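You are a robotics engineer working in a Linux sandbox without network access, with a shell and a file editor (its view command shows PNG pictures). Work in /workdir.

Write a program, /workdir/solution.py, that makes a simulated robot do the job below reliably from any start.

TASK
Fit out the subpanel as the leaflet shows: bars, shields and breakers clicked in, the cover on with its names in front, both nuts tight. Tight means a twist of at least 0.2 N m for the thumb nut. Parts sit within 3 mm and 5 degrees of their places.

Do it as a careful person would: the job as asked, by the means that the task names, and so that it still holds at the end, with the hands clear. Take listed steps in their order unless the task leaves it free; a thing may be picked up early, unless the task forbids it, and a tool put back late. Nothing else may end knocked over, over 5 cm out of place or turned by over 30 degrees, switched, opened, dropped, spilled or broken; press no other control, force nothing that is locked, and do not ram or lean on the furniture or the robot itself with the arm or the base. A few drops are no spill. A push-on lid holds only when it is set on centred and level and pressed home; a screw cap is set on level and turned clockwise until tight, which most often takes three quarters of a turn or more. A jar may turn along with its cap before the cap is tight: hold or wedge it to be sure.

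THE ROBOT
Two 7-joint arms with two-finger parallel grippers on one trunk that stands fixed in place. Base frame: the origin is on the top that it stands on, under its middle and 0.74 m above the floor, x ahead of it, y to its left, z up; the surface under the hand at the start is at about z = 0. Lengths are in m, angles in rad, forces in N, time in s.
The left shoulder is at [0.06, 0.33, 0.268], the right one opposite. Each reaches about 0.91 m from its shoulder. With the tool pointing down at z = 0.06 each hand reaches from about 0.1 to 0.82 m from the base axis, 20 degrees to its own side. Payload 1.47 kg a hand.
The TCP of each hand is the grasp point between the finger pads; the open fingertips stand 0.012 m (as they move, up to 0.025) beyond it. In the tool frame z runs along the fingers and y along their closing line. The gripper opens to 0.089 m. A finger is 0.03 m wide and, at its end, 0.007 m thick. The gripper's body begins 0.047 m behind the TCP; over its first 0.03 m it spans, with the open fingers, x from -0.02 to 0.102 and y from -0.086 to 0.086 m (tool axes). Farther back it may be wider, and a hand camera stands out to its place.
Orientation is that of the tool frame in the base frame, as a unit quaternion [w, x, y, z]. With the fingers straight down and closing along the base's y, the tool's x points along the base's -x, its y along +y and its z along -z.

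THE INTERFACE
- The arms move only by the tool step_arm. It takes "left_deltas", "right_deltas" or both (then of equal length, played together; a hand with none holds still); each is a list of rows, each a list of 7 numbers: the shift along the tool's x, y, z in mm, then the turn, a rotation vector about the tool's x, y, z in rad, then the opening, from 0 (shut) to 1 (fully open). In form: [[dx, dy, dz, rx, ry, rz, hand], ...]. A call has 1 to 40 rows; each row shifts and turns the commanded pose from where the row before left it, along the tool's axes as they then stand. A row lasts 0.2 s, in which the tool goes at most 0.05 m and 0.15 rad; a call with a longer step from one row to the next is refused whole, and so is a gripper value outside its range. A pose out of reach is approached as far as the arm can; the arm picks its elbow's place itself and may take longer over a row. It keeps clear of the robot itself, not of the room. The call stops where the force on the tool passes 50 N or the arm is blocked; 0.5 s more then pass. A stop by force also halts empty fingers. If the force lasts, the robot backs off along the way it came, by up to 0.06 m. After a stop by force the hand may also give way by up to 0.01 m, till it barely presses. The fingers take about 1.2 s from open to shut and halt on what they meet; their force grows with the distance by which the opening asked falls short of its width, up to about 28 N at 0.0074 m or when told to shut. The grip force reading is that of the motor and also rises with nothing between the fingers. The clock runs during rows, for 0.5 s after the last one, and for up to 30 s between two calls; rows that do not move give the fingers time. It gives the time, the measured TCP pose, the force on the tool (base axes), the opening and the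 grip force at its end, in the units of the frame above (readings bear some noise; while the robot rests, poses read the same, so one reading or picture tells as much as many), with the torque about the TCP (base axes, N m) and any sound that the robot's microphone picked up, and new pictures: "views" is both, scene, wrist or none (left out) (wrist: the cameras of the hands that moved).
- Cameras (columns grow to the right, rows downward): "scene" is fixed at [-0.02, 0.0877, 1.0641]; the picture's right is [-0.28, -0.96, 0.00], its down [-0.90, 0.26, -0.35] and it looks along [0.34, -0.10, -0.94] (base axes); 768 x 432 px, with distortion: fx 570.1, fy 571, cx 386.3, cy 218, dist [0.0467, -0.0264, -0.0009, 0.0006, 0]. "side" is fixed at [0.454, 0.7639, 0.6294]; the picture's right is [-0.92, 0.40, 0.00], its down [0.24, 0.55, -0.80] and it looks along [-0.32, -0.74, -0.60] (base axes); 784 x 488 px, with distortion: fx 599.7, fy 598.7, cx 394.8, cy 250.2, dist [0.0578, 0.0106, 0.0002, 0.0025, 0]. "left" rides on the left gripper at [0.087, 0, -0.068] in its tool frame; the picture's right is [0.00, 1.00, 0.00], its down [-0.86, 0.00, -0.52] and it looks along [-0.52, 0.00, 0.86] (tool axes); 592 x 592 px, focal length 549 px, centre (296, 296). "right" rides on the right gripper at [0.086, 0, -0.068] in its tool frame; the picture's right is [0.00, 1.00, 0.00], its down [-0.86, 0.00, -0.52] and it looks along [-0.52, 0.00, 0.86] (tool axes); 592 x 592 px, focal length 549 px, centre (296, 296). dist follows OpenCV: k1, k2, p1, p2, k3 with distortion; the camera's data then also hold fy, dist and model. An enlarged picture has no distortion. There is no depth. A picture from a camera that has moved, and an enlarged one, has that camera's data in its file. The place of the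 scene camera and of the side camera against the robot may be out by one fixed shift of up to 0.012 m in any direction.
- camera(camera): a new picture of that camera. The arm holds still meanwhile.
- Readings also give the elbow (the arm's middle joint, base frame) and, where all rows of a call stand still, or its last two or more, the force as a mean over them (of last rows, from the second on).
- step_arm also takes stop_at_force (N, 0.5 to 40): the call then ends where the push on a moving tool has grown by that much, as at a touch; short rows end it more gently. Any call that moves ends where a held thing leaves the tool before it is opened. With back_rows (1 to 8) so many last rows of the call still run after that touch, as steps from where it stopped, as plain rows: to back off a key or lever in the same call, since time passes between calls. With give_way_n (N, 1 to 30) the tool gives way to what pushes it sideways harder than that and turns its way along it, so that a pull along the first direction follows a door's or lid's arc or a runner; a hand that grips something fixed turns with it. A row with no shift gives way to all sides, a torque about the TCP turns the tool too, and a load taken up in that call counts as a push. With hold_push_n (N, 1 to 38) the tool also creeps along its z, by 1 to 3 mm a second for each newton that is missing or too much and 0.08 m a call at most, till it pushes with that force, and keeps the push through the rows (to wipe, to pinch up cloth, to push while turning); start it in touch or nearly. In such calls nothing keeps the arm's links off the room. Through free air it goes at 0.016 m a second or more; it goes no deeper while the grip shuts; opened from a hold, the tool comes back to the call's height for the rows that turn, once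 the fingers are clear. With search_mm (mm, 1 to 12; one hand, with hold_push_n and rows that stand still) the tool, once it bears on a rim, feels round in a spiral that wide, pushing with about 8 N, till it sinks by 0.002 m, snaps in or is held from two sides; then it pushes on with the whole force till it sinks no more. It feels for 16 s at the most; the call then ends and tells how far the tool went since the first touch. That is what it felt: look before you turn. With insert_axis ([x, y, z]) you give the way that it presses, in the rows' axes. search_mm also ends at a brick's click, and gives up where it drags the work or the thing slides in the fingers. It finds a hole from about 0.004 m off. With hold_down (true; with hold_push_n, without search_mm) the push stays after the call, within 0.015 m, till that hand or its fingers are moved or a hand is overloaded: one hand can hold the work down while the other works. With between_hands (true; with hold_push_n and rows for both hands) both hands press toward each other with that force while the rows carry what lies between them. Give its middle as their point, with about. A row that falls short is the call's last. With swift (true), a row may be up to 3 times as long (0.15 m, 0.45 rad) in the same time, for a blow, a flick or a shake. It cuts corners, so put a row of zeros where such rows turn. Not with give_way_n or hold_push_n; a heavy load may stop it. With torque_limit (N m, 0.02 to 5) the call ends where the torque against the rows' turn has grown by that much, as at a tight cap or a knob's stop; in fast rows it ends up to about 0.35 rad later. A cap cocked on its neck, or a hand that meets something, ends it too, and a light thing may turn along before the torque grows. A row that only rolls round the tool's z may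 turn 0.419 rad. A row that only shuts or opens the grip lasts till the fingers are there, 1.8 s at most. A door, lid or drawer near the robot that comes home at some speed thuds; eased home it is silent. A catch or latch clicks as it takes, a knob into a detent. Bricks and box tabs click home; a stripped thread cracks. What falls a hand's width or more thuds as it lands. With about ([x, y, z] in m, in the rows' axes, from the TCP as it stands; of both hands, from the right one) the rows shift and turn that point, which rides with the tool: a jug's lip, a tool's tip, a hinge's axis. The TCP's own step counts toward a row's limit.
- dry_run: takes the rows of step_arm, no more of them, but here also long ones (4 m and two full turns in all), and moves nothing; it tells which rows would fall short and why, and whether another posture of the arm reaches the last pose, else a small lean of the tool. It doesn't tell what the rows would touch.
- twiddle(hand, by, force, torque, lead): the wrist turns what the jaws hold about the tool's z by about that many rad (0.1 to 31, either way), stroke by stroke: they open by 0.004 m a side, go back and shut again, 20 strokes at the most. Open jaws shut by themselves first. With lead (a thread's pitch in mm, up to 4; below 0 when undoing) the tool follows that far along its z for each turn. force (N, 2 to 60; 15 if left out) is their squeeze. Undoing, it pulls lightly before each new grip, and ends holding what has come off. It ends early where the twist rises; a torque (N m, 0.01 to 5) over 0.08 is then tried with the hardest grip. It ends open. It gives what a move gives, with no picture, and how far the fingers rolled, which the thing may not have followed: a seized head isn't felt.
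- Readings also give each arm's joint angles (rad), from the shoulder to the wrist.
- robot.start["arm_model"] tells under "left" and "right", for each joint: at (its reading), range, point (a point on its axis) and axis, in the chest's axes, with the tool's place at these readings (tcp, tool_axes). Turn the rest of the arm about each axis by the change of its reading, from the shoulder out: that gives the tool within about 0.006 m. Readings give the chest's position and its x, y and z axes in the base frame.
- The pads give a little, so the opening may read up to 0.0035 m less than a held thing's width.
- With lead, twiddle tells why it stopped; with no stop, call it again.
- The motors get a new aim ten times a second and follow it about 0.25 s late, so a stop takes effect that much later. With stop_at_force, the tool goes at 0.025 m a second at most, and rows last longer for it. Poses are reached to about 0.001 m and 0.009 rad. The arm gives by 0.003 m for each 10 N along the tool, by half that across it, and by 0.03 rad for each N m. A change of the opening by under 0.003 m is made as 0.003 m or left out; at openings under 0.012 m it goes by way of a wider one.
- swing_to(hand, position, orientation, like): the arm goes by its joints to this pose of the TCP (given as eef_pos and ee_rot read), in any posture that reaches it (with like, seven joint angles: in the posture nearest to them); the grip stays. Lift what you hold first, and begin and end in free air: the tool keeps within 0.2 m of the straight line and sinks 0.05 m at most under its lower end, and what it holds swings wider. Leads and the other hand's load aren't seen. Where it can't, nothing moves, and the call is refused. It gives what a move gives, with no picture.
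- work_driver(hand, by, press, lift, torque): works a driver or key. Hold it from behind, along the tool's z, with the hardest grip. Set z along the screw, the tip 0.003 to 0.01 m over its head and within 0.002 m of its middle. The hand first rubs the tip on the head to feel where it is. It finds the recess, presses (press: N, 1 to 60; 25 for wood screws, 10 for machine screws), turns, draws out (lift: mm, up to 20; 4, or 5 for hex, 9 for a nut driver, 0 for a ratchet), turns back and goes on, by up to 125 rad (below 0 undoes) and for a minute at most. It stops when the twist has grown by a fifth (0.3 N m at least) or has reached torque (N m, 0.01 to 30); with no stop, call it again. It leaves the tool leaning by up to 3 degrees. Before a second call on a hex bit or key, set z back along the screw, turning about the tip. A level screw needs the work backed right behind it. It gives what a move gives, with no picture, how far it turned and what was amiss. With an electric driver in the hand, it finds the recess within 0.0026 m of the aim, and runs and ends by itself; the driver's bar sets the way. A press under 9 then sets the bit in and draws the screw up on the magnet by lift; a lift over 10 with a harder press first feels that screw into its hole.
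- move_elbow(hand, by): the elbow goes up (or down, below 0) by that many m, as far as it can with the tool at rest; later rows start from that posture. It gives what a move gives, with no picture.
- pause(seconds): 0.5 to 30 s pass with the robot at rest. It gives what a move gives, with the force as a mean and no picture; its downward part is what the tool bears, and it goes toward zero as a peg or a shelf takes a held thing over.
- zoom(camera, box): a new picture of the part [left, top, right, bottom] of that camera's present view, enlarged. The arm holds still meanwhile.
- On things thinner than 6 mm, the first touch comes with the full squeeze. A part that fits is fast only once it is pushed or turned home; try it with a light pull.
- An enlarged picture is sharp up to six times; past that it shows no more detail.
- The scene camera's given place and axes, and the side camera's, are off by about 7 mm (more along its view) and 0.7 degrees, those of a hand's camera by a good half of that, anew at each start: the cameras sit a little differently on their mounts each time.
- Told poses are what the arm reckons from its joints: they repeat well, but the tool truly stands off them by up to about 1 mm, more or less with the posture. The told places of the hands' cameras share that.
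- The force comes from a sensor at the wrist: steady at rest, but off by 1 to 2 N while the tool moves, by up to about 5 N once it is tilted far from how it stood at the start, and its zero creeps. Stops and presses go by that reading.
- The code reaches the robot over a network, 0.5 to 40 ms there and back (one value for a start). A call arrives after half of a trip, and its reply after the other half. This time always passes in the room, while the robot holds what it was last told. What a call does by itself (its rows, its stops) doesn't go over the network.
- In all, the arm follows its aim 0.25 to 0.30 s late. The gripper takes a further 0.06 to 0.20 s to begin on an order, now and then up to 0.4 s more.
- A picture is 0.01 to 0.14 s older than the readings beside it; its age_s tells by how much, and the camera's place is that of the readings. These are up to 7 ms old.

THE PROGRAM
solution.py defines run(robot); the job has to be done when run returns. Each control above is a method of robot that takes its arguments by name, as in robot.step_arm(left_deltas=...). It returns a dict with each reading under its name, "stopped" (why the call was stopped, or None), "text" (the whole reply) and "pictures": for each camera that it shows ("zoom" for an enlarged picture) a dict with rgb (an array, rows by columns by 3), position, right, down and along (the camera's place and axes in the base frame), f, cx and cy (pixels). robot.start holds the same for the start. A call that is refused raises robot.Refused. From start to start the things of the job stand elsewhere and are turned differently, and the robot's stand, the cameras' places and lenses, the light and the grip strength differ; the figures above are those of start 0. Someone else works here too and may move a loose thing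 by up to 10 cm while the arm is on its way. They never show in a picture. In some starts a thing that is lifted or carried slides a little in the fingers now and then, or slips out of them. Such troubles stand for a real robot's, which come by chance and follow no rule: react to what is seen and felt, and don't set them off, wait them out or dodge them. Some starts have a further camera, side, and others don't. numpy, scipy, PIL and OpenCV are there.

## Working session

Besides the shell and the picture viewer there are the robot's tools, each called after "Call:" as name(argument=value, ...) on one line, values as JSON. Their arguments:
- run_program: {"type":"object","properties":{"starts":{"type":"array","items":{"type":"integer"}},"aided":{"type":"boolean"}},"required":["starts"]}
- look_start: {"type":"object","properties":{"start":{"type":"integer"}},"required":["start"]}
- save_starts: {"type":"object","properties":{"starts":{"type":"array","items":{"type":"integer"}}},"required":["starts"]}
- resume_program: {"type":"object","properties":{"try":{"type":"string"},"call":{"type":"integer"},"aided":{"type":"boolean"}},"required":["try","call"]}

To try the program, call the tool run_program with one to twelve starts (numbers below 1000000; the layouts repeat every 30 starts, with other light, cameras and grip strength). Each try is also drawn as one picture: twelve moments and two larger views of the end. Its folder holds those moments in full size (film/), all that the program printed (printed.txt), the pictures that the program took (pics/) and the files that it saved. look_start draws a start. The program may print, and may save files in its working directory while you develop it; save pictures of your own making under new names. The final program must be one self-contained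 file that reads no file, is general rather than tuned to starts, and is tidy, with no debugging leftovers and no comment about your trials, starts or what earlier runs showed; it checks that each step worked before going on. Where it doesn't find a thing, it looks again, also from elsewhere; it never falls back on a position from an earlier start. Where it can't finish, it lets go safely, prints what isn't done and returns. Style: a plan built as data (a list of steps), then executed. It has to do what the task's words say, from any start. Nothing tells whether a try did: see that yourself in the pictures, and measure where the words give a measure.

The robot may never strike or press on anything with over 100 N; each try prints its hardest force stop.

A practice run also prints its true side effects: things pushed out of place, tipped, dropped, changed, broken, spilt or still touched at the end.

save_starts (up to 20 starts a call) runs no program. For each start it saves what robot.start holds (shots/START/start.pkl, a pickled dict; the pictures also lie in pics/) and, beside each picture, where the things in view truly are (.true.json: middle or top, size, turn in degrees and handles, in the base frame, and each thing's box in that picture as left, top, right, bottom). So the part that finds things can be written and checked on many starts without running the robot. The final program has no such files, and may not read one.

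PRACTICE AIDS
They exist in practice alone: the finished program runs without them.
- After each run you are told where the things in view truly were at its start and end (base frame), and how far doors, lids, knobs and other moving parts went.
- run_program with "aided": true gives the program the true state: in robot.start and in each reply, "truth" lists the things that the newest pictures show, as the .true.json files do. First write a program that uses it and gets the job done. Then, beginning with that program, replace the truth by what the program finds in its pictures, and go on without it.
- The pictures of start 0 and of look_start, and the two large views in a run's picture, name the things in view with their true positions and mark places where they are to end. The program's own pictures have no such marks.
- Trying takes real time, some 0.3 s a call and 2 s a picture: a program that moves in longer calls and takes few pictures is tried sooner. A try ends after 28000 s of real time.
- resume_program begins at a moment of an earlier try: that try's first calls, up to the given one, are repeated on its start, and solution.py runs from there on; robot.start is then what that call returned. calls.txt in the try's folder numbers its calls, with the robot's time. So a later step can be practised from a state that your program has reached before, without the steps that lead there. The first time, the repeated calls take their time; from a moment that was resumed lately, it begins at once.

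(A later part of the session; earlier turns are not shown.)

```bash
cd /workdir; cat src/f_skills.py
```

```text
# ---------------------------------------------------------------- moving and looking

MID_BENCH = np.array([360.0, 0.0])


class Mover:
    """Moves the hands about the bench and keeps its picture of the bench up to date."""

    def __init__(self, robot):
        self.robot = robot
        self.arms = [Arm(robot, "left"), Arm(robot, "right")]
        self.bench = Bench(self.arms)
        self.aimed = None

    def check(self, arm, stopped=None):
        """Keeps track of the load after a move, and raises Trouble if the move went wrong."""
        thing = arm.load
        if thing:
            thing.pose = arm.pose @ inverse(arm.grip.tool)
            if abs(arm.opening - arm.grip.width) > 4.5:
                thing.lost, arm.load = True, None
                raise Trouble(f"the {thing.kind.name} is not in the fingers")
        if stopped:
            raise Trouble(f"the {arm.side} arm was stopped ({stopped})")

    def move(self, arm, *goals, **options):
        self.check(arm, arm.move(*goals, **options))
        if norm((arm.pose - goals[-1])[:3, 3]) > 10:
            raise Trouble(f"the {arm.side} hand fell short")

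    def routes(self, arm, goal):
        """Lists of poses to swing through, the more direct ones first."""
        offsets = (0, 0), (50, 0), (110, 0), (20, 100), (190, 0), (100, 100)
        for start, end, detour in sorted(itertools.product(offsets, offsets, (0, 150)),
                                         key=lambda choice: np.hstack(choice).sum()):
            stops = [shift(*inward * unit(MID_BENCH - pose[:2, 3]), rise) @ pose
                     for pose, (rise, inward) in ((arm.pose, start), (goal, end))]
            if detour:
                heading = np.mean([arm.chain.attitude(stop)[1] for stop in stops])
                middle = (stops[0][1, 3] + stops[1][1, 3]) / 2
                stops.insert(1, shift(370, middle, 260) @ turn(Z * heading) @ DOWN)
            postures, strains = arm.chain.solve(stops)
            if not any(start):
                postures[0], strains[0] = arm.joints, 0
            if np.isfinite(strains).all():
                yield stops, postures

    def travel(self, arm, goal):
        """Takes the hand through free air to a pose, rising over what is in the way."""
        hand, at = self.bench.other(arm).solid
        points = np.vstack([self.bench.points(arm, arm.load), apply(at, hand.skin)])
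        at_ends = np.array(list(self.bench.room_along(arm, [arm.pose, goal], points))) - 2

        def clear(tools, wanted):
            away = norm(np.array(tools)[:, None, :3, 3] - [arm.pose[:3, 3], goal[:3, 3]], axis=2)
            needs = (at_ends + away * wanted / 150).min(1).clip(None, wanted)
            return all(map(np.greater, self.bench.room_along(arm, tools, points), needs))

        step = step_between(arm.pose, goal)
        if norm(step[:3]) < 150 and norm(step[3:]) < 0.3 and clear(arm.path([goal], 15), 20):
            return self.move(arm, goal)
        for wanted in (20, 8):
            for stops, postures in self.routes(arm, goal):
                legs = [np.linspace(first, last, int(np.abs(last - first).max() / 0.06) + 2)
                        for first, last in zip(postures, postures[1:])]
                tools = [*np.linspace(arm.pose, stops[0], 6), *np.linspace(stops[-1], goal, 6),
                         *arm.chain.forward(np.vstack(legs))[0]]
                if clear(tools, wanted):
                    if not np.allclose(stops[0], arm.pose):
                        self.check(arm, arm.move(stops[0], stride=20))
                    for stop, joints in zip(stops[1:], postures[1:]):
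                        self.swing_to(arm, stop, joints)
                    return None if np.allclose(stops[-1], goal) else self.move(arm, goal)
        raise Trouble(f"the {arm.side} hand has no free way")

    def swing_to(self, arm, goal, joints, halvings=3):
        """Swings to a posture, in shorter legs where the robot won't do it in one."""
        stopped = arm.swing_to(goal, joints)
        if not str(stopped).startswith("refused"):
            self.check(arm, stopped)
        elif halvings:
            halfway = (arm.joints + joints) / 2
            self.swing_to(arm, arm.chain.forward(halfway[None])[0][0], halfway, halvings - 1)
            self.swing_to(arm, goal, joints, halvings - 1)
        else:
            self.move(arm, goal, stride=15)

    def rise(self, arm, height):
        if arm.pose[2, 3] < height - 5:
            self.check(arm, arm.move(shift(z=height - arm.pose[2, 3]) @ arm.pose, stride=20))

    def park(self, arm):
        """Takes a hand out of the other's way; a load stays over the table."""
        x, y, z = (330, 470, 200) if arm.load else (170, 700, 230)
        rest = shift(x, arm.sign * y, z) @ turn(Z * (180 + arm.sign * 60) * DEG) @ DOWN
        if norm(step_between(arm.pose, rest)) > 20:
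            self.travel(arm, rest)

    def observe(self, arm, target, distance, slant, bearings):
        """Views of a target from as many of these bearings, in degrees, as the arm can take."""
        self.park(self.bench.other(arm))
        if not arm.load:
            arm.open_to(FULL_OPENING)
        facing = np.pi + arm.chain.bearing(shift(*target) @ DOWN)
        for bearing in bearings:
            tool = viewpoint(target, distance, facing + arm.sign * bearing * DEG, slant * DEG)
            if (np.isfinite(arm.chain.solve([tool])[1][0])
                    and min(self.bench.room_along(arm, [tool], self.bench.points(arm, arm.load))) > 15):
                self.travel(arm, tool)
                yield arm.look()

    def scout(self, target):
        """The free arm that is nearest to a target."""
        return min(self.arms, key=lambda arm: (bool(arm.load), norm(target - arm.chain.shoulder)))

    def hunt(self, things):
        """Looks for lost things, first where they were last known to be, then everywhere."""
        tried, views = [], []
        sweep = [np.array([x, y, 0.0]) for x in (300, 120) for y in (0, 260, -260, 500, -500)]
        while any(thing.lost for thing in things):
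            hints = [np.r_[thing.middle[:2], 0] for thing in things if thing.lost]
            targets = [target for target in hints + sorted(sweep, key=lambda at: norm(at - hints[0]))
                       if all(norm(target - old) > 60 for old in tried)]
            if not targets:
                names = ", ".join(thing.kind.name for thing in things if thing.lost)
                raise Trouble(f"not found: {names}")
            tried.append(targets[0])
            looks = self.observe(self.scout(targets[0]), targets[0], 430, 12, (-90, 45, 135, 0))
            fresh = list(itertools.islice(looks, 2))
            self.bench.spot_lost(fresh, things)
            views += fresh
        return views

    def expect(self, kinds, near):
        """Enters things that are yet to be found, with the place to look first."""
        things = [Thing(kind, shift(*near)) for kind in kinds]
        for thing in things:
            thing.lost = True
        self.bench.things += things
        return things

    def survey(self):
        """Finds all things, calibrates the hand cameras on the box and reads the leaflet."""
        bench = self.bench
        for arm in self.arms:
            x, _, z = arm.pose[:3, 3]
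            arm.move(shift(min(0, 380 - x), 0, max(0, 300 - z)) @ arm.pose)
        box, = self.expect([BOX], (310, 20, 0))
        self.hunt([box])
        order = self.read_leaflet()
        for arm in self.arms:
            views = list(self.observe(arm, box.pose[:3, 3] + 20 * Z, 300, 25, (-135, -45, 45, 135)))
            arm.mount, box.pose = calibrate(views, BOX_SHAPE, box.pose)
            kinds = [COVER, NEUTRAL_BAR, GROUND_BAR] if arm.sign > 0 else order + 2 * [SHIELD, NUT]
            bench.views += views + self.hunt(self.expect(kinds, (290, box.pose[1, 3] + arm.sign * 290, 0)))
        for arm in self.arms[1:]:
            bench.views += self.observe(arm, (480, box.pose[1, 3] - 330, 0), 430, 20, (-90, 90))
        bench.fixtures = np.vstack([bench.fixtures, find_cloth(bench.views, bench.solids())])
        return order

    def read_leaflet(self):
        """Finds the leaflet behind the box and reads the order of the breakers from it."""
        arm, middle = self.arms[0], self.bench.box.pose[1, 3]
        leaflet, = self.expect([LEAFLET], (570, middle, 0))
        self.park(self.bench.other(arm))
        for aside in (-70, -150, 60, -280, 200):
            self.travel(arm, viewpoint((540, middle + aside, 100), 480, 0, 40 * DEG))
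            view = arm.look()
            self.bench.spot_lost([view], [leaflet])
            order = None if leaflet.lost else read_order(view, leaflet.pose)
            if order:
                return order
        raise Trouble("the leaflet could not be read")

    def sight(self, view, thing, doubt):
        """Checks that a thing is where it should be, and notes its pose exactly."""
        screens = self.bench.solids(thing)
        seen = [examine([view], thing.kind, thing.pose @ flip, doubt, screens)
                for flip in [np.eye(4), *thing.kind.lookalikes]]
        best = max(seen, key=lambda one: merit(one) + 0.03 * (one is seen[0]))
        if best.support < 0.45:
            thing.lost = True
            raise Trouble(f"the {thing.kind.name} is not where it was")
        thing.pose = best.pose

    def sight_box(self, view):
        self.sight(view, self.bench.box, slack(1.5, 1, 0.2, 0.7))


# ---------------------------------------------------------------- handling

HAND_OVER_COST, SET_DOWN_COST = 3.0, 14.0


class Handler(Mover):
    """Takes things up and changes the grip on them until they can go to their seats."""

    def take(self, arm, thing, grip, tool):
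        """Looks closely at a thing, then grips it."""
        arm.open_to(grip.width + GAP)
        self.aimed = arm, tool
        self.travel(arm, tool @ shift(z=-STANDOFF))
        view, before = arm.look(), thing.pose
        view.screens.append(self.bench.other(arm).solid)
        self.sight(view, thing, slack(2, 2, 1, 3))
        change = thing.pose @ inverse(before)
        if norm(turn_of(change)) > 0.3:
            raise Trouble(f"the {thing.kind.name} lies another way")
        self.move(arm, change @ tool @ shift(z=-45))
        self.move(arm, change @ tool, stride=4, stop_at_force=8)
        arm.open_to(0)
        arm.load, arm.grip = thing, grip._replace(tool=inverse(thing.pose) @ arm.pose)
        self.check(arm)

    def gauge(self, arm, view):
        """Measures how the load sits in the fingers; it may have slid."""
        thing, screens = arm.load, self.bench.solids(arm.load)
        seen = [examine([view], thing.kind, thing.pose,
                        slack_in(arm.pose, (slide, 0.6, slide), (1, 2 * slide, 1)), screens)
                for slide in (1.5, 5)]
        best = max(seen, key=lambda one: merit(one) + 0.03 * (one is seen[0]))
        if best.support > 0.35:
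            thing.pose = best.pose
            arm.grip = arm.grip._replace(tool=inverse(best.pose) @ arm.pose)

    def let_go(self, arm):
        arm.open_to(arm.grip.width + GAP)
        arm.load = None
        self.move(arm, arm.pose @ shift(z=-STANDOFF), stride=20)

    def seat_cost(self, arm, thing, grip, seat):
        """How awkward it is to bring a thing to its seat in this grip."""
        if grip.tool[2, 2] > -np.cos(32 * DEG):
            return np.inf
        return self.bench.best_tool(arm, thing, grip, seat)[0]

    def meetings(self, giver, thing, given, taken):
        """Poses of a thing in the air at which both hands have it, each from its own side."""
        ahead = unit(given.tool[:3, 2] - taken.tool[:3, 2])
        up = -unit(given.tool[:3, 2] + taken.tool[:3, 2] - 1e-3 * given.tool[:3, 0])
        axes = shift(*thing.shape.middle)
        axes[:3, :3] = np.stack([ahead, np.cross(up, ahead), up], 1)
        choices = lattice((280, 360), (0, 190), (0, 25), (0, -35, 35), (0, -15, 15))
        return [shift(x, giver.sign * y, 180) @ turn(Y * lean * DEG)
                @ turn(Z * (heading - giver.sign * 90) * DEG) @ turn(Y * tilt * DEG) @ inverse(axes)
                for x, y, lean, heading, tilt in choices]

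    def plan_hand_over(self, giver, thing, given, seat):
        """The cost, the other hand's grip and the thing's pose for a hand-over."""
        taker, best = self.bench.other(giver), (np.inf, None, None)
        in_the_way = apply(given.tool, hand_shape(round(given.width + GAP)).skin)
        for taken in thing.kind.grips:
            if (not taken.firm or taken.penalty >= best[0]
                    or given.tool[:3, 2] @ taken.tool[:3, 2] > 0.35):
                continue
            cost = taken.penalty + crowding(taken.tool, taken.width, in_the_way)
            if cost < best[0]:
                cost += self.seat_cost(taker, thing, taken, seat)
            if cost >= best[0]:
                continue
            poses = np.array(self.meetings(giver, thing, given, taken))
            hands = (giver, given), (taker, taken)
            strains = sum(arm.chain.solve(poses @ grip.tool @ way)[1] / 4
                          for arm, grip in hands for way in APPROACH[::3])
            strains += ramp(norm((poses[:, :3, 3] - self.bench.box.middle)[:, :2], axis=1), 200, 120)
            for i in np.argsort(strains):
                if cost + strains[i] < best[0] and all(
                        crowding(poses[i] @ grip.tool, grip.width,
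                                 self.bench.points(arm, thing), BOARD) < 0.2 for arm, grip in hands):
                    best = cost + strains[i], taken, poses[i]
        return best

    def hand_over(self, giver, taken, pose):
        thing, taker = giver.load, self.bench.other(giver)
        self.travel(giver, pose @ giver.grip.tool)
        self.gauge(giver, giver.look())
        self.take(taker, thing, taken, thing.pose @ taken.tool)
        self.let_go(giver)
        self.park(giver)

    def placements(self, arm):
        """Tool poses that put the load on a free spot, the upright and easy ones first."""
        thing, grip, options = arm.load, arm.grip, []
        points = self.bench.points(arm, thing)
        for rank, spot in enumerate(itertools.islice(self.bench.free_spots(arm, thing), 4)):
            for order, group in enumerate(thing.kind.stances):
                poses = [shift(*spot) @ pose @ twin for pose in group for twin in thing.kind.twins]
                for tools in np.array_split(poses @ grip.tool, 4):
                    cost, i = easiest(arm, tools, grip.width, points, 0)
                    options.append((cost + 0.5 * rank + 3 * min(order, 1), tools[i]))
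        return [tool for cost, tool in sorted(options, key=first) if np.isfinite(cost)]

    def set_down(self, arm, seat=None):
        """Puts the load down; with a seat, such that it has an easy way on to that."""
        thing, tools = arm.load, self.placements(arm)
        if not tools:
            raise Trouble(f"there is no free spot for the {thing.kind.name}")

        def leads_on(tool):
            thing.pose = tool @ inverse(arm.grip.tool)
            return seat is None or self.plan_pick([thing], seat)[0] < SET_DOWN_COST

        tool = next(filter(leads_on, tools[:10]), tools[0])
        self.check(arm)
        self.park(self.bench.other(arm))
        self.aimed = arm, tool
        self.travel(arm, shift(z=STANDOFF) @ tool)
        self.move(arm, shift(z=BOARD + 4) @ tool, stride=4, stop_at_force=8)
        arm.move(shift(z=-2) @ tool, stride=0.7, stop_at_force=4)
        self.check(arm)
        self.let_go(arm)
        self.sight(arm.look(), thing, slack(2, 2, 1, 3))

    def plan_pick(self, things, seat):
        """The least cost to get one of the things to the seat, and how to take it up for that."""
        ways = []
        for thing, arm, grip in itertools.product(things, self.arms, things[0].kind.grips):
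            cost, tool = self.bench.best_tool(arm, thing, grip, thing.pose)
            ways.append((cost + grip.penalty, arm, thing, grip, tool))
        least, best = np.inf, None
        for cost, arm, thing, grip, tool in sorted(ways, key=first):
            if cost >= least:
                break
            onward = min(SET_DOWN_COST, self.seat_cost(arm, thing, grip, seat))
            if HAND_OVER_COST < min(onward, least - cost):
                onward = min(onward, HAND_OVER_COST + self.plan_hand_over(arm, thing, grip, seat)[0])
            if cost + onward < least:
                least, best = cost + onward, (arm, thing, grip, tool)
        return least, best

    def pick(self, kind, seat):
        cost, way = self.plan_pick(self.bench.all(kind), seat)
        if np.isinf(cost):
            raise Trouble(f"no grip reaches the {kind.name}")
        arm = way[0]
        self.park(self.bench.other(arm))
        self.take(*way)
        self.move(arm, shift(z=STANDOFF) @ arm.pose, stride=15)
        return arm

    def fetch(self, kind, seat):
        """Gets a thing of this kind into a hand that can bring it to the seat."""
        for _ in range(5):
            arm = next((arm for arm in self.arms if arm.load), None) or self.pick(kind, seat)
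            if np.isfinite(self.seat_cost(arm, arm.load, arm.grip, seat)):
                return arm
            cost, taken, pose = self.plan_hand_over(arm, arm.load, arm.grip, seat)
            if np.isfinite(cost):
                self.hand_over(arm, taken, pose)
            else:
                self.set_down(arm, seat)
        raise Trouble(f"no grip on the {kind.name} reaches its seat")
```

```bash
cd /workdir; cat src/g_job.py; cat dev/nf.py
```

```text
# ---------------------------------------------------------------- fitting

SEATED, PRESS, PITCH, STROKE, TIGHT = 3.2, 39.0, 1.0, 2.4, 0.3


class Fitter(Handler):
    """Fits the parts into the box."""

    def seat_of(self, step):
        return self.bench.box.pose @ step.seat

    def resting(self, step):
        """The part that already lies loose in the step's seat, if there is one."""
        for thing, twin in itertools.product(self.bench.all(step.kind), step.kind.twins):
            off = step_between(self.seat_of(step) @ twin, thing.pose)
            if (all(arm.load is not thing for arm in self.arms) and norm(off[:2]) < 3
                    and off[2] < step.proud + 4 and norm(off[3:]) < 0.15):
                return thing
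        return None

    def aim(self, arm, step):
        """The tool pose that puts the load into its seat, as near to the present one as can be."""
        return min((self.seat_of(step) @ twin @ arm.grip.tool for twin in step.kind.twins),
                   key=lambda tool: norm(step_between(arm.pose, tool)[3:]))

    def lower(self, step):
        """Brings a part into its seat and keeps hold of it."""
        arm = self.fetch(step.kind, self.seat_of(step))
        thing = arm.load
        goal = self.bench.best_tool(arm, thing, arm.grip, self.seat_of(step))[1]
        self.park(self.bench.other(arm))
        self.aimed = arm, goal
        if step.kind is COVER:
            aside = 2 * (self.seat_of(step) - goal)[:2, 3]
            self.travel(arm, shift(*aside, 130) @ goal)
        else:
            self.travel(arm, shift(z=STANDOFF) @ goal)
        view = arm.look()
        self.gauge(arm, view)
        self.sight_box(view)
        if np.isinf(self.seat_cost(arm, thing, arm.grip, self.seat_of(step))):
            raise Trouble(f"the {thing.kind.name} sits askew in the fingers")
        goal, aside = self.aim(arm, step), step.aside * self.bench.box.pose[:2, 0]
        arm.clicked = False
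        self.move(arm, shift(*aside, STANDOFF - 5) @ goal, stride=20)
        self.move(arm, shift(*aside, step.depth + 6) @ goal, shift(z=step.depth + 3) @ goal,
                  stride=4, stop_at_force=8)
        arm.move(shift(z=step.depth + 2) @ goal, shift(z=step.proud - 1) @ goal,
                 stride=0.7, stop_at_force=5)
        self.check(arm)
        if (arm.pose - goal)[2, 3] > step.proud + SEATED:
            arm.feel_in()
            self.check(arm)
        if (arm.pose - goal)[2, 3] > step.proud + SEATED:
            raise Trouble(f"the {thing.kind.name} does not go into its seat")
        return arm

    def poke(self, thing, step):
        """Presses a part home with the tips of the shut fingers."""
        thing.pose = self.seat_of(step)
        cost, tool, arm = min(((*self.bench.best_tool(arm, thing, poke, thing.pose), arm)
                               for arm in self.arms for poke in thing.kind.pokes),
                              key=lambda way: way[0] + norm(way[2].pose[:3, 3] - thing.middle) / 200)
        if np.isinf(cost):
            raise Trouble(f"no finger reaches the {thing.kind.name}")
        self.park(self.bench.other(arm))
        arm.open_to(0)
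        self.travel(arm, shift(z=50) @ tool)
        arm.clicked = False
        if not arm.move(shift(z=5) @ tool, stride=4, stop_at_force=6):
            arm.move(shift(z=-3) @ tool, stride=1, stop_at_force=4)
        arm.press(PRESS)
        height = (arm.pose - tool)[2, 3]
        self.move(arm, shift(z=50) @ arm.pose, stride=20)
        if not arm.clicked or height > SEATED:
            raise Trouble(f"the {thing.kind.name} did not click")

    def click_in(self, step):
        thing = self.resting(step)
        if thing is None:
            arm = self.lower(step)
            thing = arm.load
            arm.press(PRESS if arm.grip.firm else 12)
            thing.pose = self.seat_of(step)
            self.let_go(arm)
            if arm.clicked:
                return thing
        self.poke(thing, step)
        return thing

    def lay_on(self, step):
        if self.resting(step) is None:
            arm = self.lower(step)
            cover = arm.load
            self.let_go(arm)
            view = next(self.observe(arm, cover.middle, 330, 25, (0, 90, -90)))
            self.sight(view, cover, slack(2, 2, 1, 1))
        if self.resting(step) is None:
            raise Trouble("the cover does not lie on the box")
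        return self.resting(step)

    def screw_on(self, step):
        nut = self.resting(step)
        if nut is None:
            arm = self.lower(step)
            nut = arm.load
            self.let_go(arm)
        grip, home = NUT.grips[0], self.seat_of(step)
        ways = [turn(Z * share * STROKE) for share in (-0.6, -0.3, 0.3, 0.6)] + APPROACH
        cost, tool, arm = min(((*self.bench.best_tool(arm, nut, grip, nut.pose, ways), arm)
                               for arm in self.arms),
                              key=lambda way: way[0] + norm(way[2].pose[:3, 3] - nut.middle) / 1000)
        if np.isinf(cost):
            raise Trouble("no hand has room to turn the nut")
        self.park(self.bench.other(arm))
        self.take(arm, nut, grip, tool)
        arm.load = None
        arm.open_to(grip.width + GAP)
        self.run_down(arm, grip.width)
        for _ in range(4):
            stopped = arm.call(self.robot.twiddle, hand=arm.side, by=STROKE / 2, lead=PITCH,
                               torque=TIGHT)
            if stopped:
                break
        nut.pose = arm.pose @ inverse(arm.grip.tool)
        self.move(arm, shift(z=STANDOFF) @ arm.pose, stride=20)
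        self.sight(arm.look(), nut, slack(0.5, 2, 0.5, 1))
        if "rose" not in str(stopped) or (nut.pose - home)[2, 3] > 2.5:
            raise Trouble("the nut is not tight")
        return nut

    def run_down(self, arm, width):
        """Turns a nut stroke by stroke, to either side of the hand's heading, till it bears."""
        def stroke(angle, opening, lead=0.0):
            count, hand = int(abs(angle) / 0.4) + 1, opening / FULL_OPENING
            row = [0, 0, lead * angle / count / (2 * np.pi), 0, 0, angle / count, hand]
            return [[0, 0, 0, 0, 0, 0, hand]] + count * [row]

        middle = arm.pose
        arm.play(stroke(-STROKE / 2, width + GAP))
        for _ in range(12):
            if arm.play(2 * (stroke(STROKE, 0, PITCH) + stroke(-STROKE, width + GAP)),
                        torque_limit=0.12):
                break
        arm.play(stroke(float(turn_of(inverse(arm.pose) @ middle)[2]), width + GAP))

    def recover(self):
        """Gets the hands into free air and finds what was lost."""
        if self.aimed:
            arm, tool = self.aimed
            arm.setbacks.append(tool)
        if all(arm.load for arm in self.arms):
            self.let_go(self.arms[0])
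        for arm in self.arms:
            if not arm.load and arm.grip and arm.asked == 0:
                arm.open_to(max(arm.opening, arm.grip.width) + GAP)
            self.rise(arm, 170)
        self.hunt(self.bench.lost)

    def carry_out(self, step, attempts=6):
        """Does a step, trying again after trouble."""
        for attempt in range(attempts):
            try:
                if attempt:
                    self.recover()
                part = step.action(self, step)
            except Trouble as trouble:
                print(f"{step.title}: {trouble}")
            else:
                self.bench.things.remove(part)
                self.bench.box.attach(part, step.seat)
                return
        raise Trouble(f"{step.title} failed {attempts} times")

    def clear_hands(self):
        """Puts down whatever is held and takes the hands away."""
        for arm in sorted(self.arms, key=lambda arm: bool(arm.load)):
            try:
                self.rise(arm, 170)
                if arm.load:
                    self.set_down(arm)
                self.park(arm)
            except Trouble as trouble:
                print(f"While clearing the {arm.side} hand: {trouble}")


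# ---------------------------------------------------------------- the job

Step = namedtuple("Step", "title action kind seat depth proud aside", defaults=(0.0, 0.0))


def make_plan(breakers):
    """The leaflet's steps. A seat is a part's final pose in the box's frame; the part enters it
    over depth, rests proud of it until it is turned, and comes down aside of its neighbour."""
    plan = [Step(f"{kind.name} in the {colour} socket", Fitter.click_in, kind,
                 shift(*SOCKETS[colour], SOCKET_FLOOR), depth=5)
            for kind, colour in ((NEUTRAL_BAR, "white"), (GROUND_BAR, "green"))]
    plan += [Step(f"shield on lug {i}", Fitter.click_in, SHIELD, shift(*at, LUG_FOOT), depth=13)
             for i, at in enumerate(LUGS, 1)]
    plan += [Step(f"{kind.name} in slot {i}", Fitter.click_in, kind,
                  shift(x, 0, SLOT_FLOOR) @ turn(Z * np.pi / 2), depth=5, aside=1.5)
             for i, (kind, x) in enumerate(zip(breakers, SLOTS), 1)]
    plan += [Step("cover on", Fitter.lay_on, COVER, shift(z=RIM), depth=18)]
    plan += [Step(f"nut {i} tight", Fitter.screw_on, NUT, shift(*at, RIM + PLATE), depth=13, proud=6)
             for i, at in enumerate(STUDS, 1)]
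    return plan


def run(robot):
    fitter, plan = Fitter(robot), None
    try:
        plan = make_plan(fitter.survey())
        while plan:
            fitter.carry_out(plan[0])
            plan.pop(0)
        print("The subpanel is fitted out.")
    except Trouble as trouble:
        print(f"Stopping: {trouble}.")
        print("Not done:", "; ".join(step.title for step in plan) if plan else "the whole job")
    finally:
        fitter.clear_hands()
from ob import *
SOURCES = {"red": ["red", "copper"], "green": ["green"], "blue": ["blue"],
           "yellow": ["yellow", "bore"], "brass": ["brass", "yellow", "copper"],
           "white": ["white", "metal"]}


def ridges(view):
    """For eight directions, where the picture has an edge that runs that way."""
    dx, dy = (cv2.Sobel(view.rgb, -1, *order) / 8 for order in ((1, 0), (0, 1)))
    strength = np.sqrt((dx ** 2 + dy ** 2).sum(2))
    doubled = np.arctan2(2 * (dx * dy).sum(2), (dx ** 2 - dy ** 2).sum(2))
    crest = (cv2.Canny(np.uint8(view.rgb), 16, 28, L2gradient=True) > 0) * strength / (strength + 8)
    return [np.float32(crest * ramp(-np.cos(doubled - i * np.pi / 4), 0.5, 0.9)) for i in range(8)]


class Clues:
    def __init__(self, view, kind, solids):
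        self.view, self.shape = view, kind.shape
        columns, rows = (np.arange(2, length, 4) for length in view.size)
        reach, colours = view.cast(view.rays(lattice(columns, rows)), solids, 0.0)

        def picture(cells):
            return cv2.resize(cv2.dilate(np.float32(cells).reshape(len(rows), -1), None),
                              tuple(view.size), interpolation=cv2.INTER_NEAREST)

        self.depth = picture(np.minimum(reach, 2000))
        self.gains = []
        for cue in kind.cues:
            known = np.isin(colours, SOURCES[cue.look] + ["paper", "ink"]) if cue.look in SOURCES else colours != ""
            self.gains.append(cue.weight * np.minimum(view.likeness[cue.look] - 0.4, 1 - picture(known)))
        self.on = [np.isin(kind.shape.patches[2], cue.colours) for cue in kind.cues]
        self.size = kind.shape.radius * view.scale(view.at_height(view.size / 2, 30)[0])
        self.ridges = ridges(view)

    def votes(self, points):
        blobs = cv2.GaussianBlur(sum(gain.clip(0) for gain in self.gains), (0, 0), self.size / 3, borderType=cv2.BORDER_CONSTANT)
        small = cv2.resize(blobs, None, fx=0.25, fy=0.25, interpolation=cv2.INTER_AREA)
        blobs = blobs - 0.7 * cv2.resize(cv2.GaussianBlur(small, (0, 0), self.size / 4), tuple(self.view.size))
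        at, seen, _ = self.place(np.eye(4)[None], points)
        return np.sqrt(blobs.clip(0).ravel()[at[0]]) * seen[0], seen[0]

    def place(self, poses, points):
        """For each pose and point: its pixel's number, whether it is in sight, and the pixel."""
        local = np.float32(inverse(self.view.pose) @ poses)[:, :3] @ np.float32(np.c_[points, np.ones(len(points))].T)
        depth = np.maximum(local[:, 2], 1)
        (u, v) = (local[:, i] / depth * np.float32(self.view.focal[i]) + np.float32(self.view.centre[i] + 0.5) for i in (0, 1))
        w, h = self.view.size
        seen = (u > 1) & (u < w - 1) & (v > 1) & (v < h - 1)
        at = (v.astype(np.int32) * np.int32(w) + u.astype(np.int32)) * seen
        return at, seen & (depth < self.depth.ravel()[at] + 4), (u, v)

    def focus(self, blur):
        self.lines = np.array([cv2.GaussianBlur(ridge, (0, 0), blur) * 2.5 * blur for ridge in self.ridges]).clip(0, 0.8).reshape(8, -1) - 0.2

    def rate(self, poses):
        eyes = np.float32((inverse(poses) @ self.view.pose)[:, :3, 3])

        def facing(points, normals):
            return eyes @ np.float32(normals.T) - np.float32((points * normals).sum(1))

        points, normals, _ = self.shape.patches
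        at, seen, _ = self.place(poses, points)
        area = facing(points, normals).clip(0) * seen / norm(eyes - self.shape.middle, axis=1)[:, None].astype(np.float32)
        colour = sum((gain.ravel()[at[:, on]] * area[:, on]).sum(1) for gain, on in zip(self.gains, self.on)) * 4 / len(points)
        edges = self.shape.edges[::len(self.shape.edges) // EDGES + 1]
        at, seen, (u, v) = self.place(poses, edges[:, :3])
        u2, v2 = self.place(poses, edges[:, :3] + edges[:, 3:6])[2]
        way = np.rint(np.arctan2(v2 - v, u2 - u) * np.float32(8 / np.pi)).astype(np.int32) % 8
        one, two = (facing(edges[:, :3], edges[:, i:i + 3]) > 0 for i in (6, 9))
        seen &= np.where(edges[:, 12] > 0, one ^ two, one | two)
        lines = (self.lines[way, at] * seen).sum(1) / (0.6 * (edges[:, 12] == 0).sum())
        return WC * colour + lines

EDGES, WC = 200, 3


def leads(clues, kind, count):
    height = apply(kind.stances[0][0], kind.shape.middle)[2]
    points = lattice(range(-40, 720, 8), range(-760, 760, 8), height + np.arange(-4, 80, 8))
    votes, seen = np.sum([clue.votes(points) for clue in clues], axis=0)
    votes = votes / (seen + 0.5)
    for _ in range(count):
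        best = votes.argmax()
        if votes[best] < 0.04: return
        yield points[best], votes[best]
        votes[norm((points - points[best]) * (1, 1, 0.3), axis=1) < kind.shape.radius] = 0


def evolve(clues, kind, spot, seed=0):
    draw, shape = np.random.default_rng(seed), kind.shape
    def scatter(poses, across, turns):
        moved = poses.copy()
        moved[:, :3, :3] = Rotation.from_rotvec(draw.normal(size=(len(poses), 3)) * turns).as_matrix() @ poses[:, :3, :3]
        moved[:, :3, 3] += (poses - moved)[:, :3, :3] @ shape.middle + draw.normal(size=(len(poses), 3)) * across
        return moved
    seeds = np.array([group[i % len(group)] for i in range(4000 // len(kind.stances)) for group in kind.stances])
    seeds[:, :3, 3] = spot - seeds[:, :3, :3] @ shape.middle
    poses = scatter(seeds, (shape.radius / 4, shape.radius / 4, 10), draw.choice([0, 0.2, 0.6], (len(seeds), 1)))
    corners = lattice(*zip(shape.low, shape.high))
    marks = np.array([apply(twin, corners) for twin in kind.twins])
    for size, keep in ((0.14, 40), (0.1, 30), (0.07, 24), (0.05, 16), (0.035, 10), (0.02, 6)):
        for clue in clues: clue.focus(np.clip(0.4 * size * clue.size, 1.2, 6))
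        for _ in range(2):
            scores = sum(clue.rate(poses) for clue in clues) / len(clues)
            scores -= ramp((poses[:, 2, :3] @ shape.skin[::5].T).min(1) + poses[:, 2, 3], -2, -25)
            places, best = poses[:, None, :3, 3] + corners @ poses[:, :3, :3].transpose(0, 2, 1), []
            left=scores.copy()
            for _ in range(keep):
                best.append(left.argmax())
                alike = apply(poses[best[-1]], marks)
                flat=places.reshape(len(poses),-1); al=alike.reshape(len(alike),-1)
                d=((flat**2).sum(1)[:,None]-2*flat@al.T+(al**2).sum(1)).min(1)/8
                left[d < (0.2 * shape.radius) ** 2] -= 10
            top, sc = poses[best], scores[best]
            young = top.repeat(720 // keep, 0); share = size * draw.uniform(0.3, 1.3, (len(young), 1))
            thin = shape.radius / norm((shape.high - shape.low) / 2 * (1 - np.eye(3)), axis=1)
            spin = Rotation.from_rotvec(draw.normal(size=(len(young), 3)) * share * thin).as_matrix()
            moved = young.copy(); moved[:, :3, :3] = young[:, :3, :3] @ spin
            moved[:, :3, 3] += (young - moved)[:, :3, :3] @ shape.middle + draw.normal(size=(len(young), 3)) * share * shape.radius * (0.5, 0.5, 1)
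            poses = np.vstack([top, moved])
    return top, sc

def truth_at(run,call,name):
    d,F=files(run); import json
    return json.load(open(F[call].replace('.png','.true.json')))
def find(views,kind,solids,count=2,verbose=True):
    t=time.time(); clues=[Clues(v,kind,solids) for v in views]; out=[]; t1=time.time()
    for spot,vote in leads(clues,kind,count):
        t2=time.time(); top,sc=evolve(clues,kind,spot); t3=time.time()
        R=[examine(views,kind,p,slack(1.5,2,60/kind.shape.radius*1.5,60/kind.shape.radius),solids) for p in top[:4]]
        if verbose: print(' lead',spot,f'{vote:.2f} t {t1-t:.1f} {t3-t2:.1f} {time.time()-t3:.1f}',' | '.join(f"{s:.2f} {q.colour:.2f}/{q.support:.2f} {apply(q.pose,kind.shape.middle).round().astype(int)} {np.arccos(q.pose[2,2])/DEG:.0f}" for s,q in zip(sc,R)))
        out+=R
    return sorted(out,key=merit,reverse=True)
if __name__=='__main__':
    V=load('016',[55,57,60,62]); 
    for calls in ([55,57],[60,62],[55,57,60,62]):
        views=[V[c] for c in calls]; solids=[(t.shape,t.pose) for t in views[0].things if not t.lost]
        R=find(views,NEUTRAL_BAR,solids)
    cv2.imwrite('/tmp/m.png',np.hstack([overlay(v,[(NEUTRAL_BAR.shape,R[0].pose)]+solids[:1],2,340) for v in views]))
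```

```bash
cd /workdir; cat dev/build.sh dev/debug.py dev/t_full.py dev/ob.py dev/geo.py dev/vt.py dev/ed.py; ls runs | tail -20
```

```text
#!/bin/bash
cd /workdir; cat src/*.py > solution.py
if [ -n "$1" ]; then cat dev/debug.py dev/t_$1.py >> solution.py; fi
cat src/*.py > dev/sol.py; python3 -c "import ast;ast.parse(open('solution.py').read())"


# ---- development harness
import pickle as _pk, time as _tm, traceback as _tb
np.set_printoptions(precision=2, suppress=True, linewidth=200)
_LOG = []
def log(*a):
    with open('log.txt', 'a') as f: print(*a, file=f)
def fmt(p): return f"{p[:3,3].round(1)} r{(turn_of(p)/DEG).round(1)}"
def fstep(s): return f"{s[:3].round(2)} {(s[3:]/DEG).round(2)}"
class Spy:
    def __init__(s, r): s._r = r; s.start = r.start; s.Refused = r.Refused; s.n = 0; s.truth = r.start.get('truth')
    def __getattr__(s, name):
        fn = getattr(s._r, name)
        def call(**kw):
            s.n += 1
            try: r = fn(**kw)
            except s.Refused as e:
                log(f'  #{s.n} {name} REFUSED', e); raise
            if r.get('truth'): s.truth = r['truth']
            opt = {k: v for k, v in kw.items() if 'deltas' not in k and k not in ('position', 'orientation', 'like', 'insert_axis')}
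            side = kw.get('hand') or ('left' if 'left_deltas' in kw else 'right')
            extra = {k: str(v).split('; the commanded')[0].replace('the force on the tool changed by as much as was asked','touch') for k, v in r.items() if v and not k.startswith(('left_', 'right_', 'chest')) and 'joints allow' not in k and 'stopped in' not in k and k not in ('text', 'truth', 'pictures', 'time_s', 'taken')}
            if side + '_eef_pos' in r:
                log(f"  #{s.n} {name[:5]} {side[0]} t{r['time_s']} p{(np.array(r[side+'_eef_pos'])*1000).round(1)} F{r[side+'_force']} M{r[side+'_torque']} o{r[side+'_opening']*1000:.1f}/{r[side+'_finger_force']} q{np.array(r[side+'_joint angles'])}", opt or '', extra or '')
            else: log(f'  #{s.n} {name}', opt or '', extra or '')
            for p in r.get('pictures', {}).values(): p['call'] = s.n
            return r
        return call
NAMES={'subpanel box':'box','panel cover':'cover','lug shield':'lug shield','thumb nut':'thumb nut','neutral bar':'neutral bar','ground bar':'ground bar','fifteen amp breaker':'15 A breaker','twenty amp breaker':'20 A breaker','thirty amp breaker':'30 A breaker'}
OBS=[]; _W=[]
_print=print
def print(*a,**k):
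    _print(*a,**k)
    if 'file' not in k: log('!!',*a)
def terr(name,shape,pose):
    T=[t for t in (_W[0].robot.truth or []) if NAMES.get(t['name'])==name]; c=apply(pose,shape.middle)
    if not T: return ''
    t=min(T,key=lambda t:norm(np.array(t['centre'])*1000-c)); return f"ERR {(c-np.array(t['centre'])*1000).round(1)} tilt {t['tilt']}/{np.arccos(np.clip(pose[2,2],-1,1))/DEG:.0f}"
def wrap_(cls,name,before=None,after=None):
    fn=getattr(cls,name)
    def w(self,*a,**k):
        t0=_tm.process_time(); x=before(self,*a,**k) if before else None
        r=fn(self,*a,**k)
        if after: after(self,r,x,_tm.process_time()-t0,*a,**k)
        return r
    setattr(cls,name,w)
def _lk(s,v,x,t): v.call=s.robot.n; v.hand=[(a.opening,a.pose) for a in _W[0].arms]; OBS.append(dict(call=v.call,side=s.side,mount=s.mount,hand=v.hand,things=[(t.kind.name,t.pose,t.lost) for t in _W[0].bench.things],done=list(_DONE))); _pk.dump(OBS,open('obs.pkl','wb'))
_DONE=[]; _V=[0]
wrap_(Arm,'look',after=_lk)
wrap_(Thing,'attach',lambda s,p,seat:_DONE.append((p.kind.name,seat)))
wrap_(Mover,'__init__',after=lambda s,*a:_W.append(s))
wrap_(Fitter,'carry_out',lambda s,step:log('==',step.title,f'cpu {_tm.process_time():.0f}'))
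_examine=examine
def examine(views,kind,pose,doubt,screens):
    r=_examine(views,kind,pose,doubt,screens)
    if not _V[0]: log('   fit',kind.name,fstep(step_between(pose,r.pose)),f'{r.colour:.2f}/{r.support:.2f}',terr(kind.name,kind.shape,r.pose))
    return r
def _sg(s,r,x,t,views,kind,n):
    _V[0]=0; log('   sightings',kind.name,f'{t:.1f}s',' | '.join(f"{q.colour:.2f}/{q.support:.2f} {apply(q.pose,kind.shape.middle).round().astype(int)}" for q in r[:n+3]))
wrap_(Bench,'sightings',lambda *a:_V.__setitem__(0,1),_sg)
wrap_(Bench,'spot_lost',lambda s,v,th:[t for t in th if t.lost],lambda s,r,x,t,*a:[log('   found' if not q.lost else '   still lost',q.kind.name,q.middle.round(1),terr(q.kind.name,q.shape,q.pose)) for q in x])
wrap_(Handler,'take',lambda s,arm,th,g,tool:log('  take',arm.side,th.kind.name,th.middle.round(),'w',g.width,'dir',g.tool[:3,2].round(2),f'cpu {_tm.process_time():.0f}'))
wrap_(Handler,'hand_over',lambda s,g,t,p:log('  hand_over',fmt(p)))
wrap_(Handler,'set_down',lambda s,*a:log('  set_down'))
wrap_(Mover,'survey',after=lambda s,r,x,t:log('survey',f'{t:.0f}s',[k.name[:2] for k in r],[fmt(a.mount) for a in s.arms]))
_run=run
def run(robot):
    try: _run(Spy(robot))
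    except Exception: log(_tb.format_exc()); raise
from vt import *
import re
KINDS={k.name:k for k in (LEAFLET,BOX,COVER,SHIELD,NUT,NEUTRAL_BAR,GROUND_BAR,*BREAKERS.values())}
def files(run):
    d=glob.glob(f'/workdir/runs/{run}*')[0]
    calls=[int(m) for m in re.findall(r'#(\d+) (?:camera|zoom)',open(d+'/log.txt').read())]
    return d,dict(zip(calls,[f for f in sorted(glob.glob(d+'/pics/*.png'),key=lambda f:int(f.split('/')[-1].split('_')[0])) if '/000_' not in f]))
def load(run,calls=None):
    d,F=files(run); out={}
    for o in pickle.load(open(d+'/obs.pkl','rb')):
        if (calls and o['call'] not in calls) or o['call'] not in F: continue
        op,p=o['hand'][o['side']=='right']
        v=View(geo.pic(F[o['call']]),o['mount'],[(hand_shape(round(op)),p)]); v.call=o['call']; v.o=o; v.tool=p
        v.things=[]
        for n,pose,lost in o['things']:
            t=Thing(KINDS[n],pose); t.lost=lost; v.things.append(t)
        for n,seat in o['done']: v.things[0].attach(Thing(KINDS[n],seat),seat)
        out[v.call]=v
    return out
def show(run,calls,out='/tmp/m.png',cols=3,size=None):
    d,F=files(run); ims=[cv2.imread(F[c]) for c in calls]
    if size: ims=[cv2.resize(i,(size,size),interpolation=cv2.INTER_AREA) for i in ims]
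    for im,c in zip(ims,calls): cv2.putText(im,str(c),(5,20),0,0.7,(0,0,255),2)
    while len(ims)%cols: ims.append(0*ims[0])
    cv2.imwrite(out,np.vstack([np.hstack(ims[i:i+cols]) for i in range(0,len(ims),cols)]))
if __name__=='__main__':
    c=[int(a) for a in sys.argv[2:]]; show(sys.argv[1],c,cols=min(3,len(c)))
import numpy as np, cv2, pickle, json
def project(c,P):
    P=np.asarray(P,float)-c['position']
    z=P@np.asarray(c['along']); x=P@np.asarray(c['right'])/z; y=P@np.asarray(c['down'])/z
    if c.get('dist') is not None:
        k1,k2,p1,p2,k3=c['dist']; r2=x*x+y*y; k=1+r2*(k1+r2*(k2+r2*k3))
        x,y=x*k+2*p1*x*y+p2*(r2+2*x*x),y*k+p1*(r2+2*y*y)+2*p2*x*y
    return np.stack([c['cx']+c['f']*x,c['cy']+c.get('fy',c['f'])*y],-1)
def plane(c,o,u,v,w,h):
    i,j=np.meshgrid(np.arange(w),np.arange(h))
    P=np.asarray(o)+i[...,None]*np.asarray(u)+j[...,None]*np.asarray(v)
    uv=(project(c,P)-0.5).astype(np.float32)
    return cv2.remap(c['rgb'],uv[...,0],uv[...,1],cv2.INTER_LINEAR)
def start(s): return pickle.load(open(f'/workdir/shots/{s}/start.pkl','rb'))
def truth(s):
    th={}
    for c in ['scene','side','left','right']:
        try: d=json.load(open(f'/workdir/shots/{s}/pics/000_{c}.true.json'))
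        except: continue
        for t in d['things']: th[(t['name'],tuple(t['centre']))]=t
    return list(th.values())
def pic(path):
    path=path.replace('.png','')
    c=json.load(open(path+'.json'))
    for k in ('position','right','down','along'): c[k]=np.array(c[k])
    c['rgb']=cv2.imread(path+'.png')[...,::-1].copy(); return c
import sys; sys.path.insert(0,'/workdir/dev')
from sol import *
import pickle, geo, time, glob
from montage import montage
np.set_printoptions(precision=2, suppress=True, linewidth=200)
def fmt(p): return f"{p[:3,3].round(1)} r{(turn_of(p)/DEG).round(2)}"
def fstep(s): return f"{s[:3].round(2)} {(s[3:]/DEG).round(2)}"
def data(run): return pickle.load(open(glob.glob(f'/workdir/runs/{run}/data.pkl')[0],'rb'))
def mkview(d,mount=np.eye(4)): return View(d['pic'],mount,[(hand_shape(round(d['opening'])),d['tool'])] if 'tool' in d else [])
def overlay(view,items,z=2,crop=None):
    im=cv2.resize(view.rgb[...,::-1].clip(0,255).astype(np.uint8),None,fx=z,fy=z,interpolation=cv2.INTER_CUBIC); allp=[]
    for shape,pose in items:
        p=Probe(view,shape,pose,5,[i for i in items if i[1] is not pose])
        if not len(p.points): continue
        off,w=p.match(np.zeros(len(p.points)),0.8); allp.append(p.pixels)
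        for q,k in zip(p.pixels,w): cv2.circle(im,tuple(int(a) for a in np.rint(((q+.5)*z-.5)*16)),12,(0,255,255) if k>0.25 else (255,0,255),-1,cv2.LINE_AA,4)
    if crop:
        c=(view.project(apply(items[0][1],items[0][0].middle))*z); im=cv2.getRectSubPix(im,(crop,crop),tuple(map(float,c)))
    return im
def true_box(s):
    t=[t for t in geo.truth(s%30) if t['name']=='subpanel box'][0]
    return shift(t['centre'][0]*1000,t['centre'][1]*1000,0)@turn(Z*t['yaw']*DEG)
def sub(f,a,b,n=1):
    f='/workdir/'+f; s=open(f).read(); assert a in s,(f,a); assert n!=1 or s.count(a)==1,('many',f,a); open(f,'w').write(s.replace(a,b))
def between(f,a,z,b):
    f='/workdir/'+f; s=open(f).read(); i=s.index(a); j=s.index(z,i) if z else len(s); open(f,'w').write(s[:i]+b+s[j:])
004_start0
005_start0
006_start1
006_start2
007_start16
008_start16
009_start16
010_start16
011_start1
012_start1
013_start1
014_start1
015_start1
016_start1
017_start0
017_start3
018_start0
018_start3
018_start9
019_start9
```

View /workdir/start0/pics/000_scene.png

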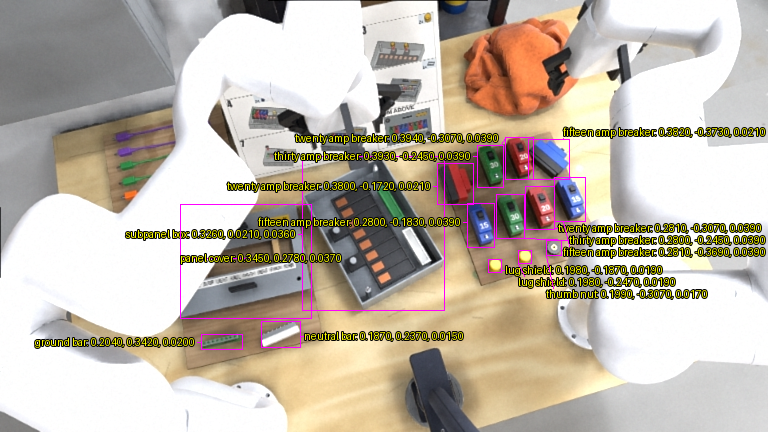

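```bash
cd /workdir; dev/build.sh full; cp -r src /tmp/src_backup_1340
```

```text
(no output)
```

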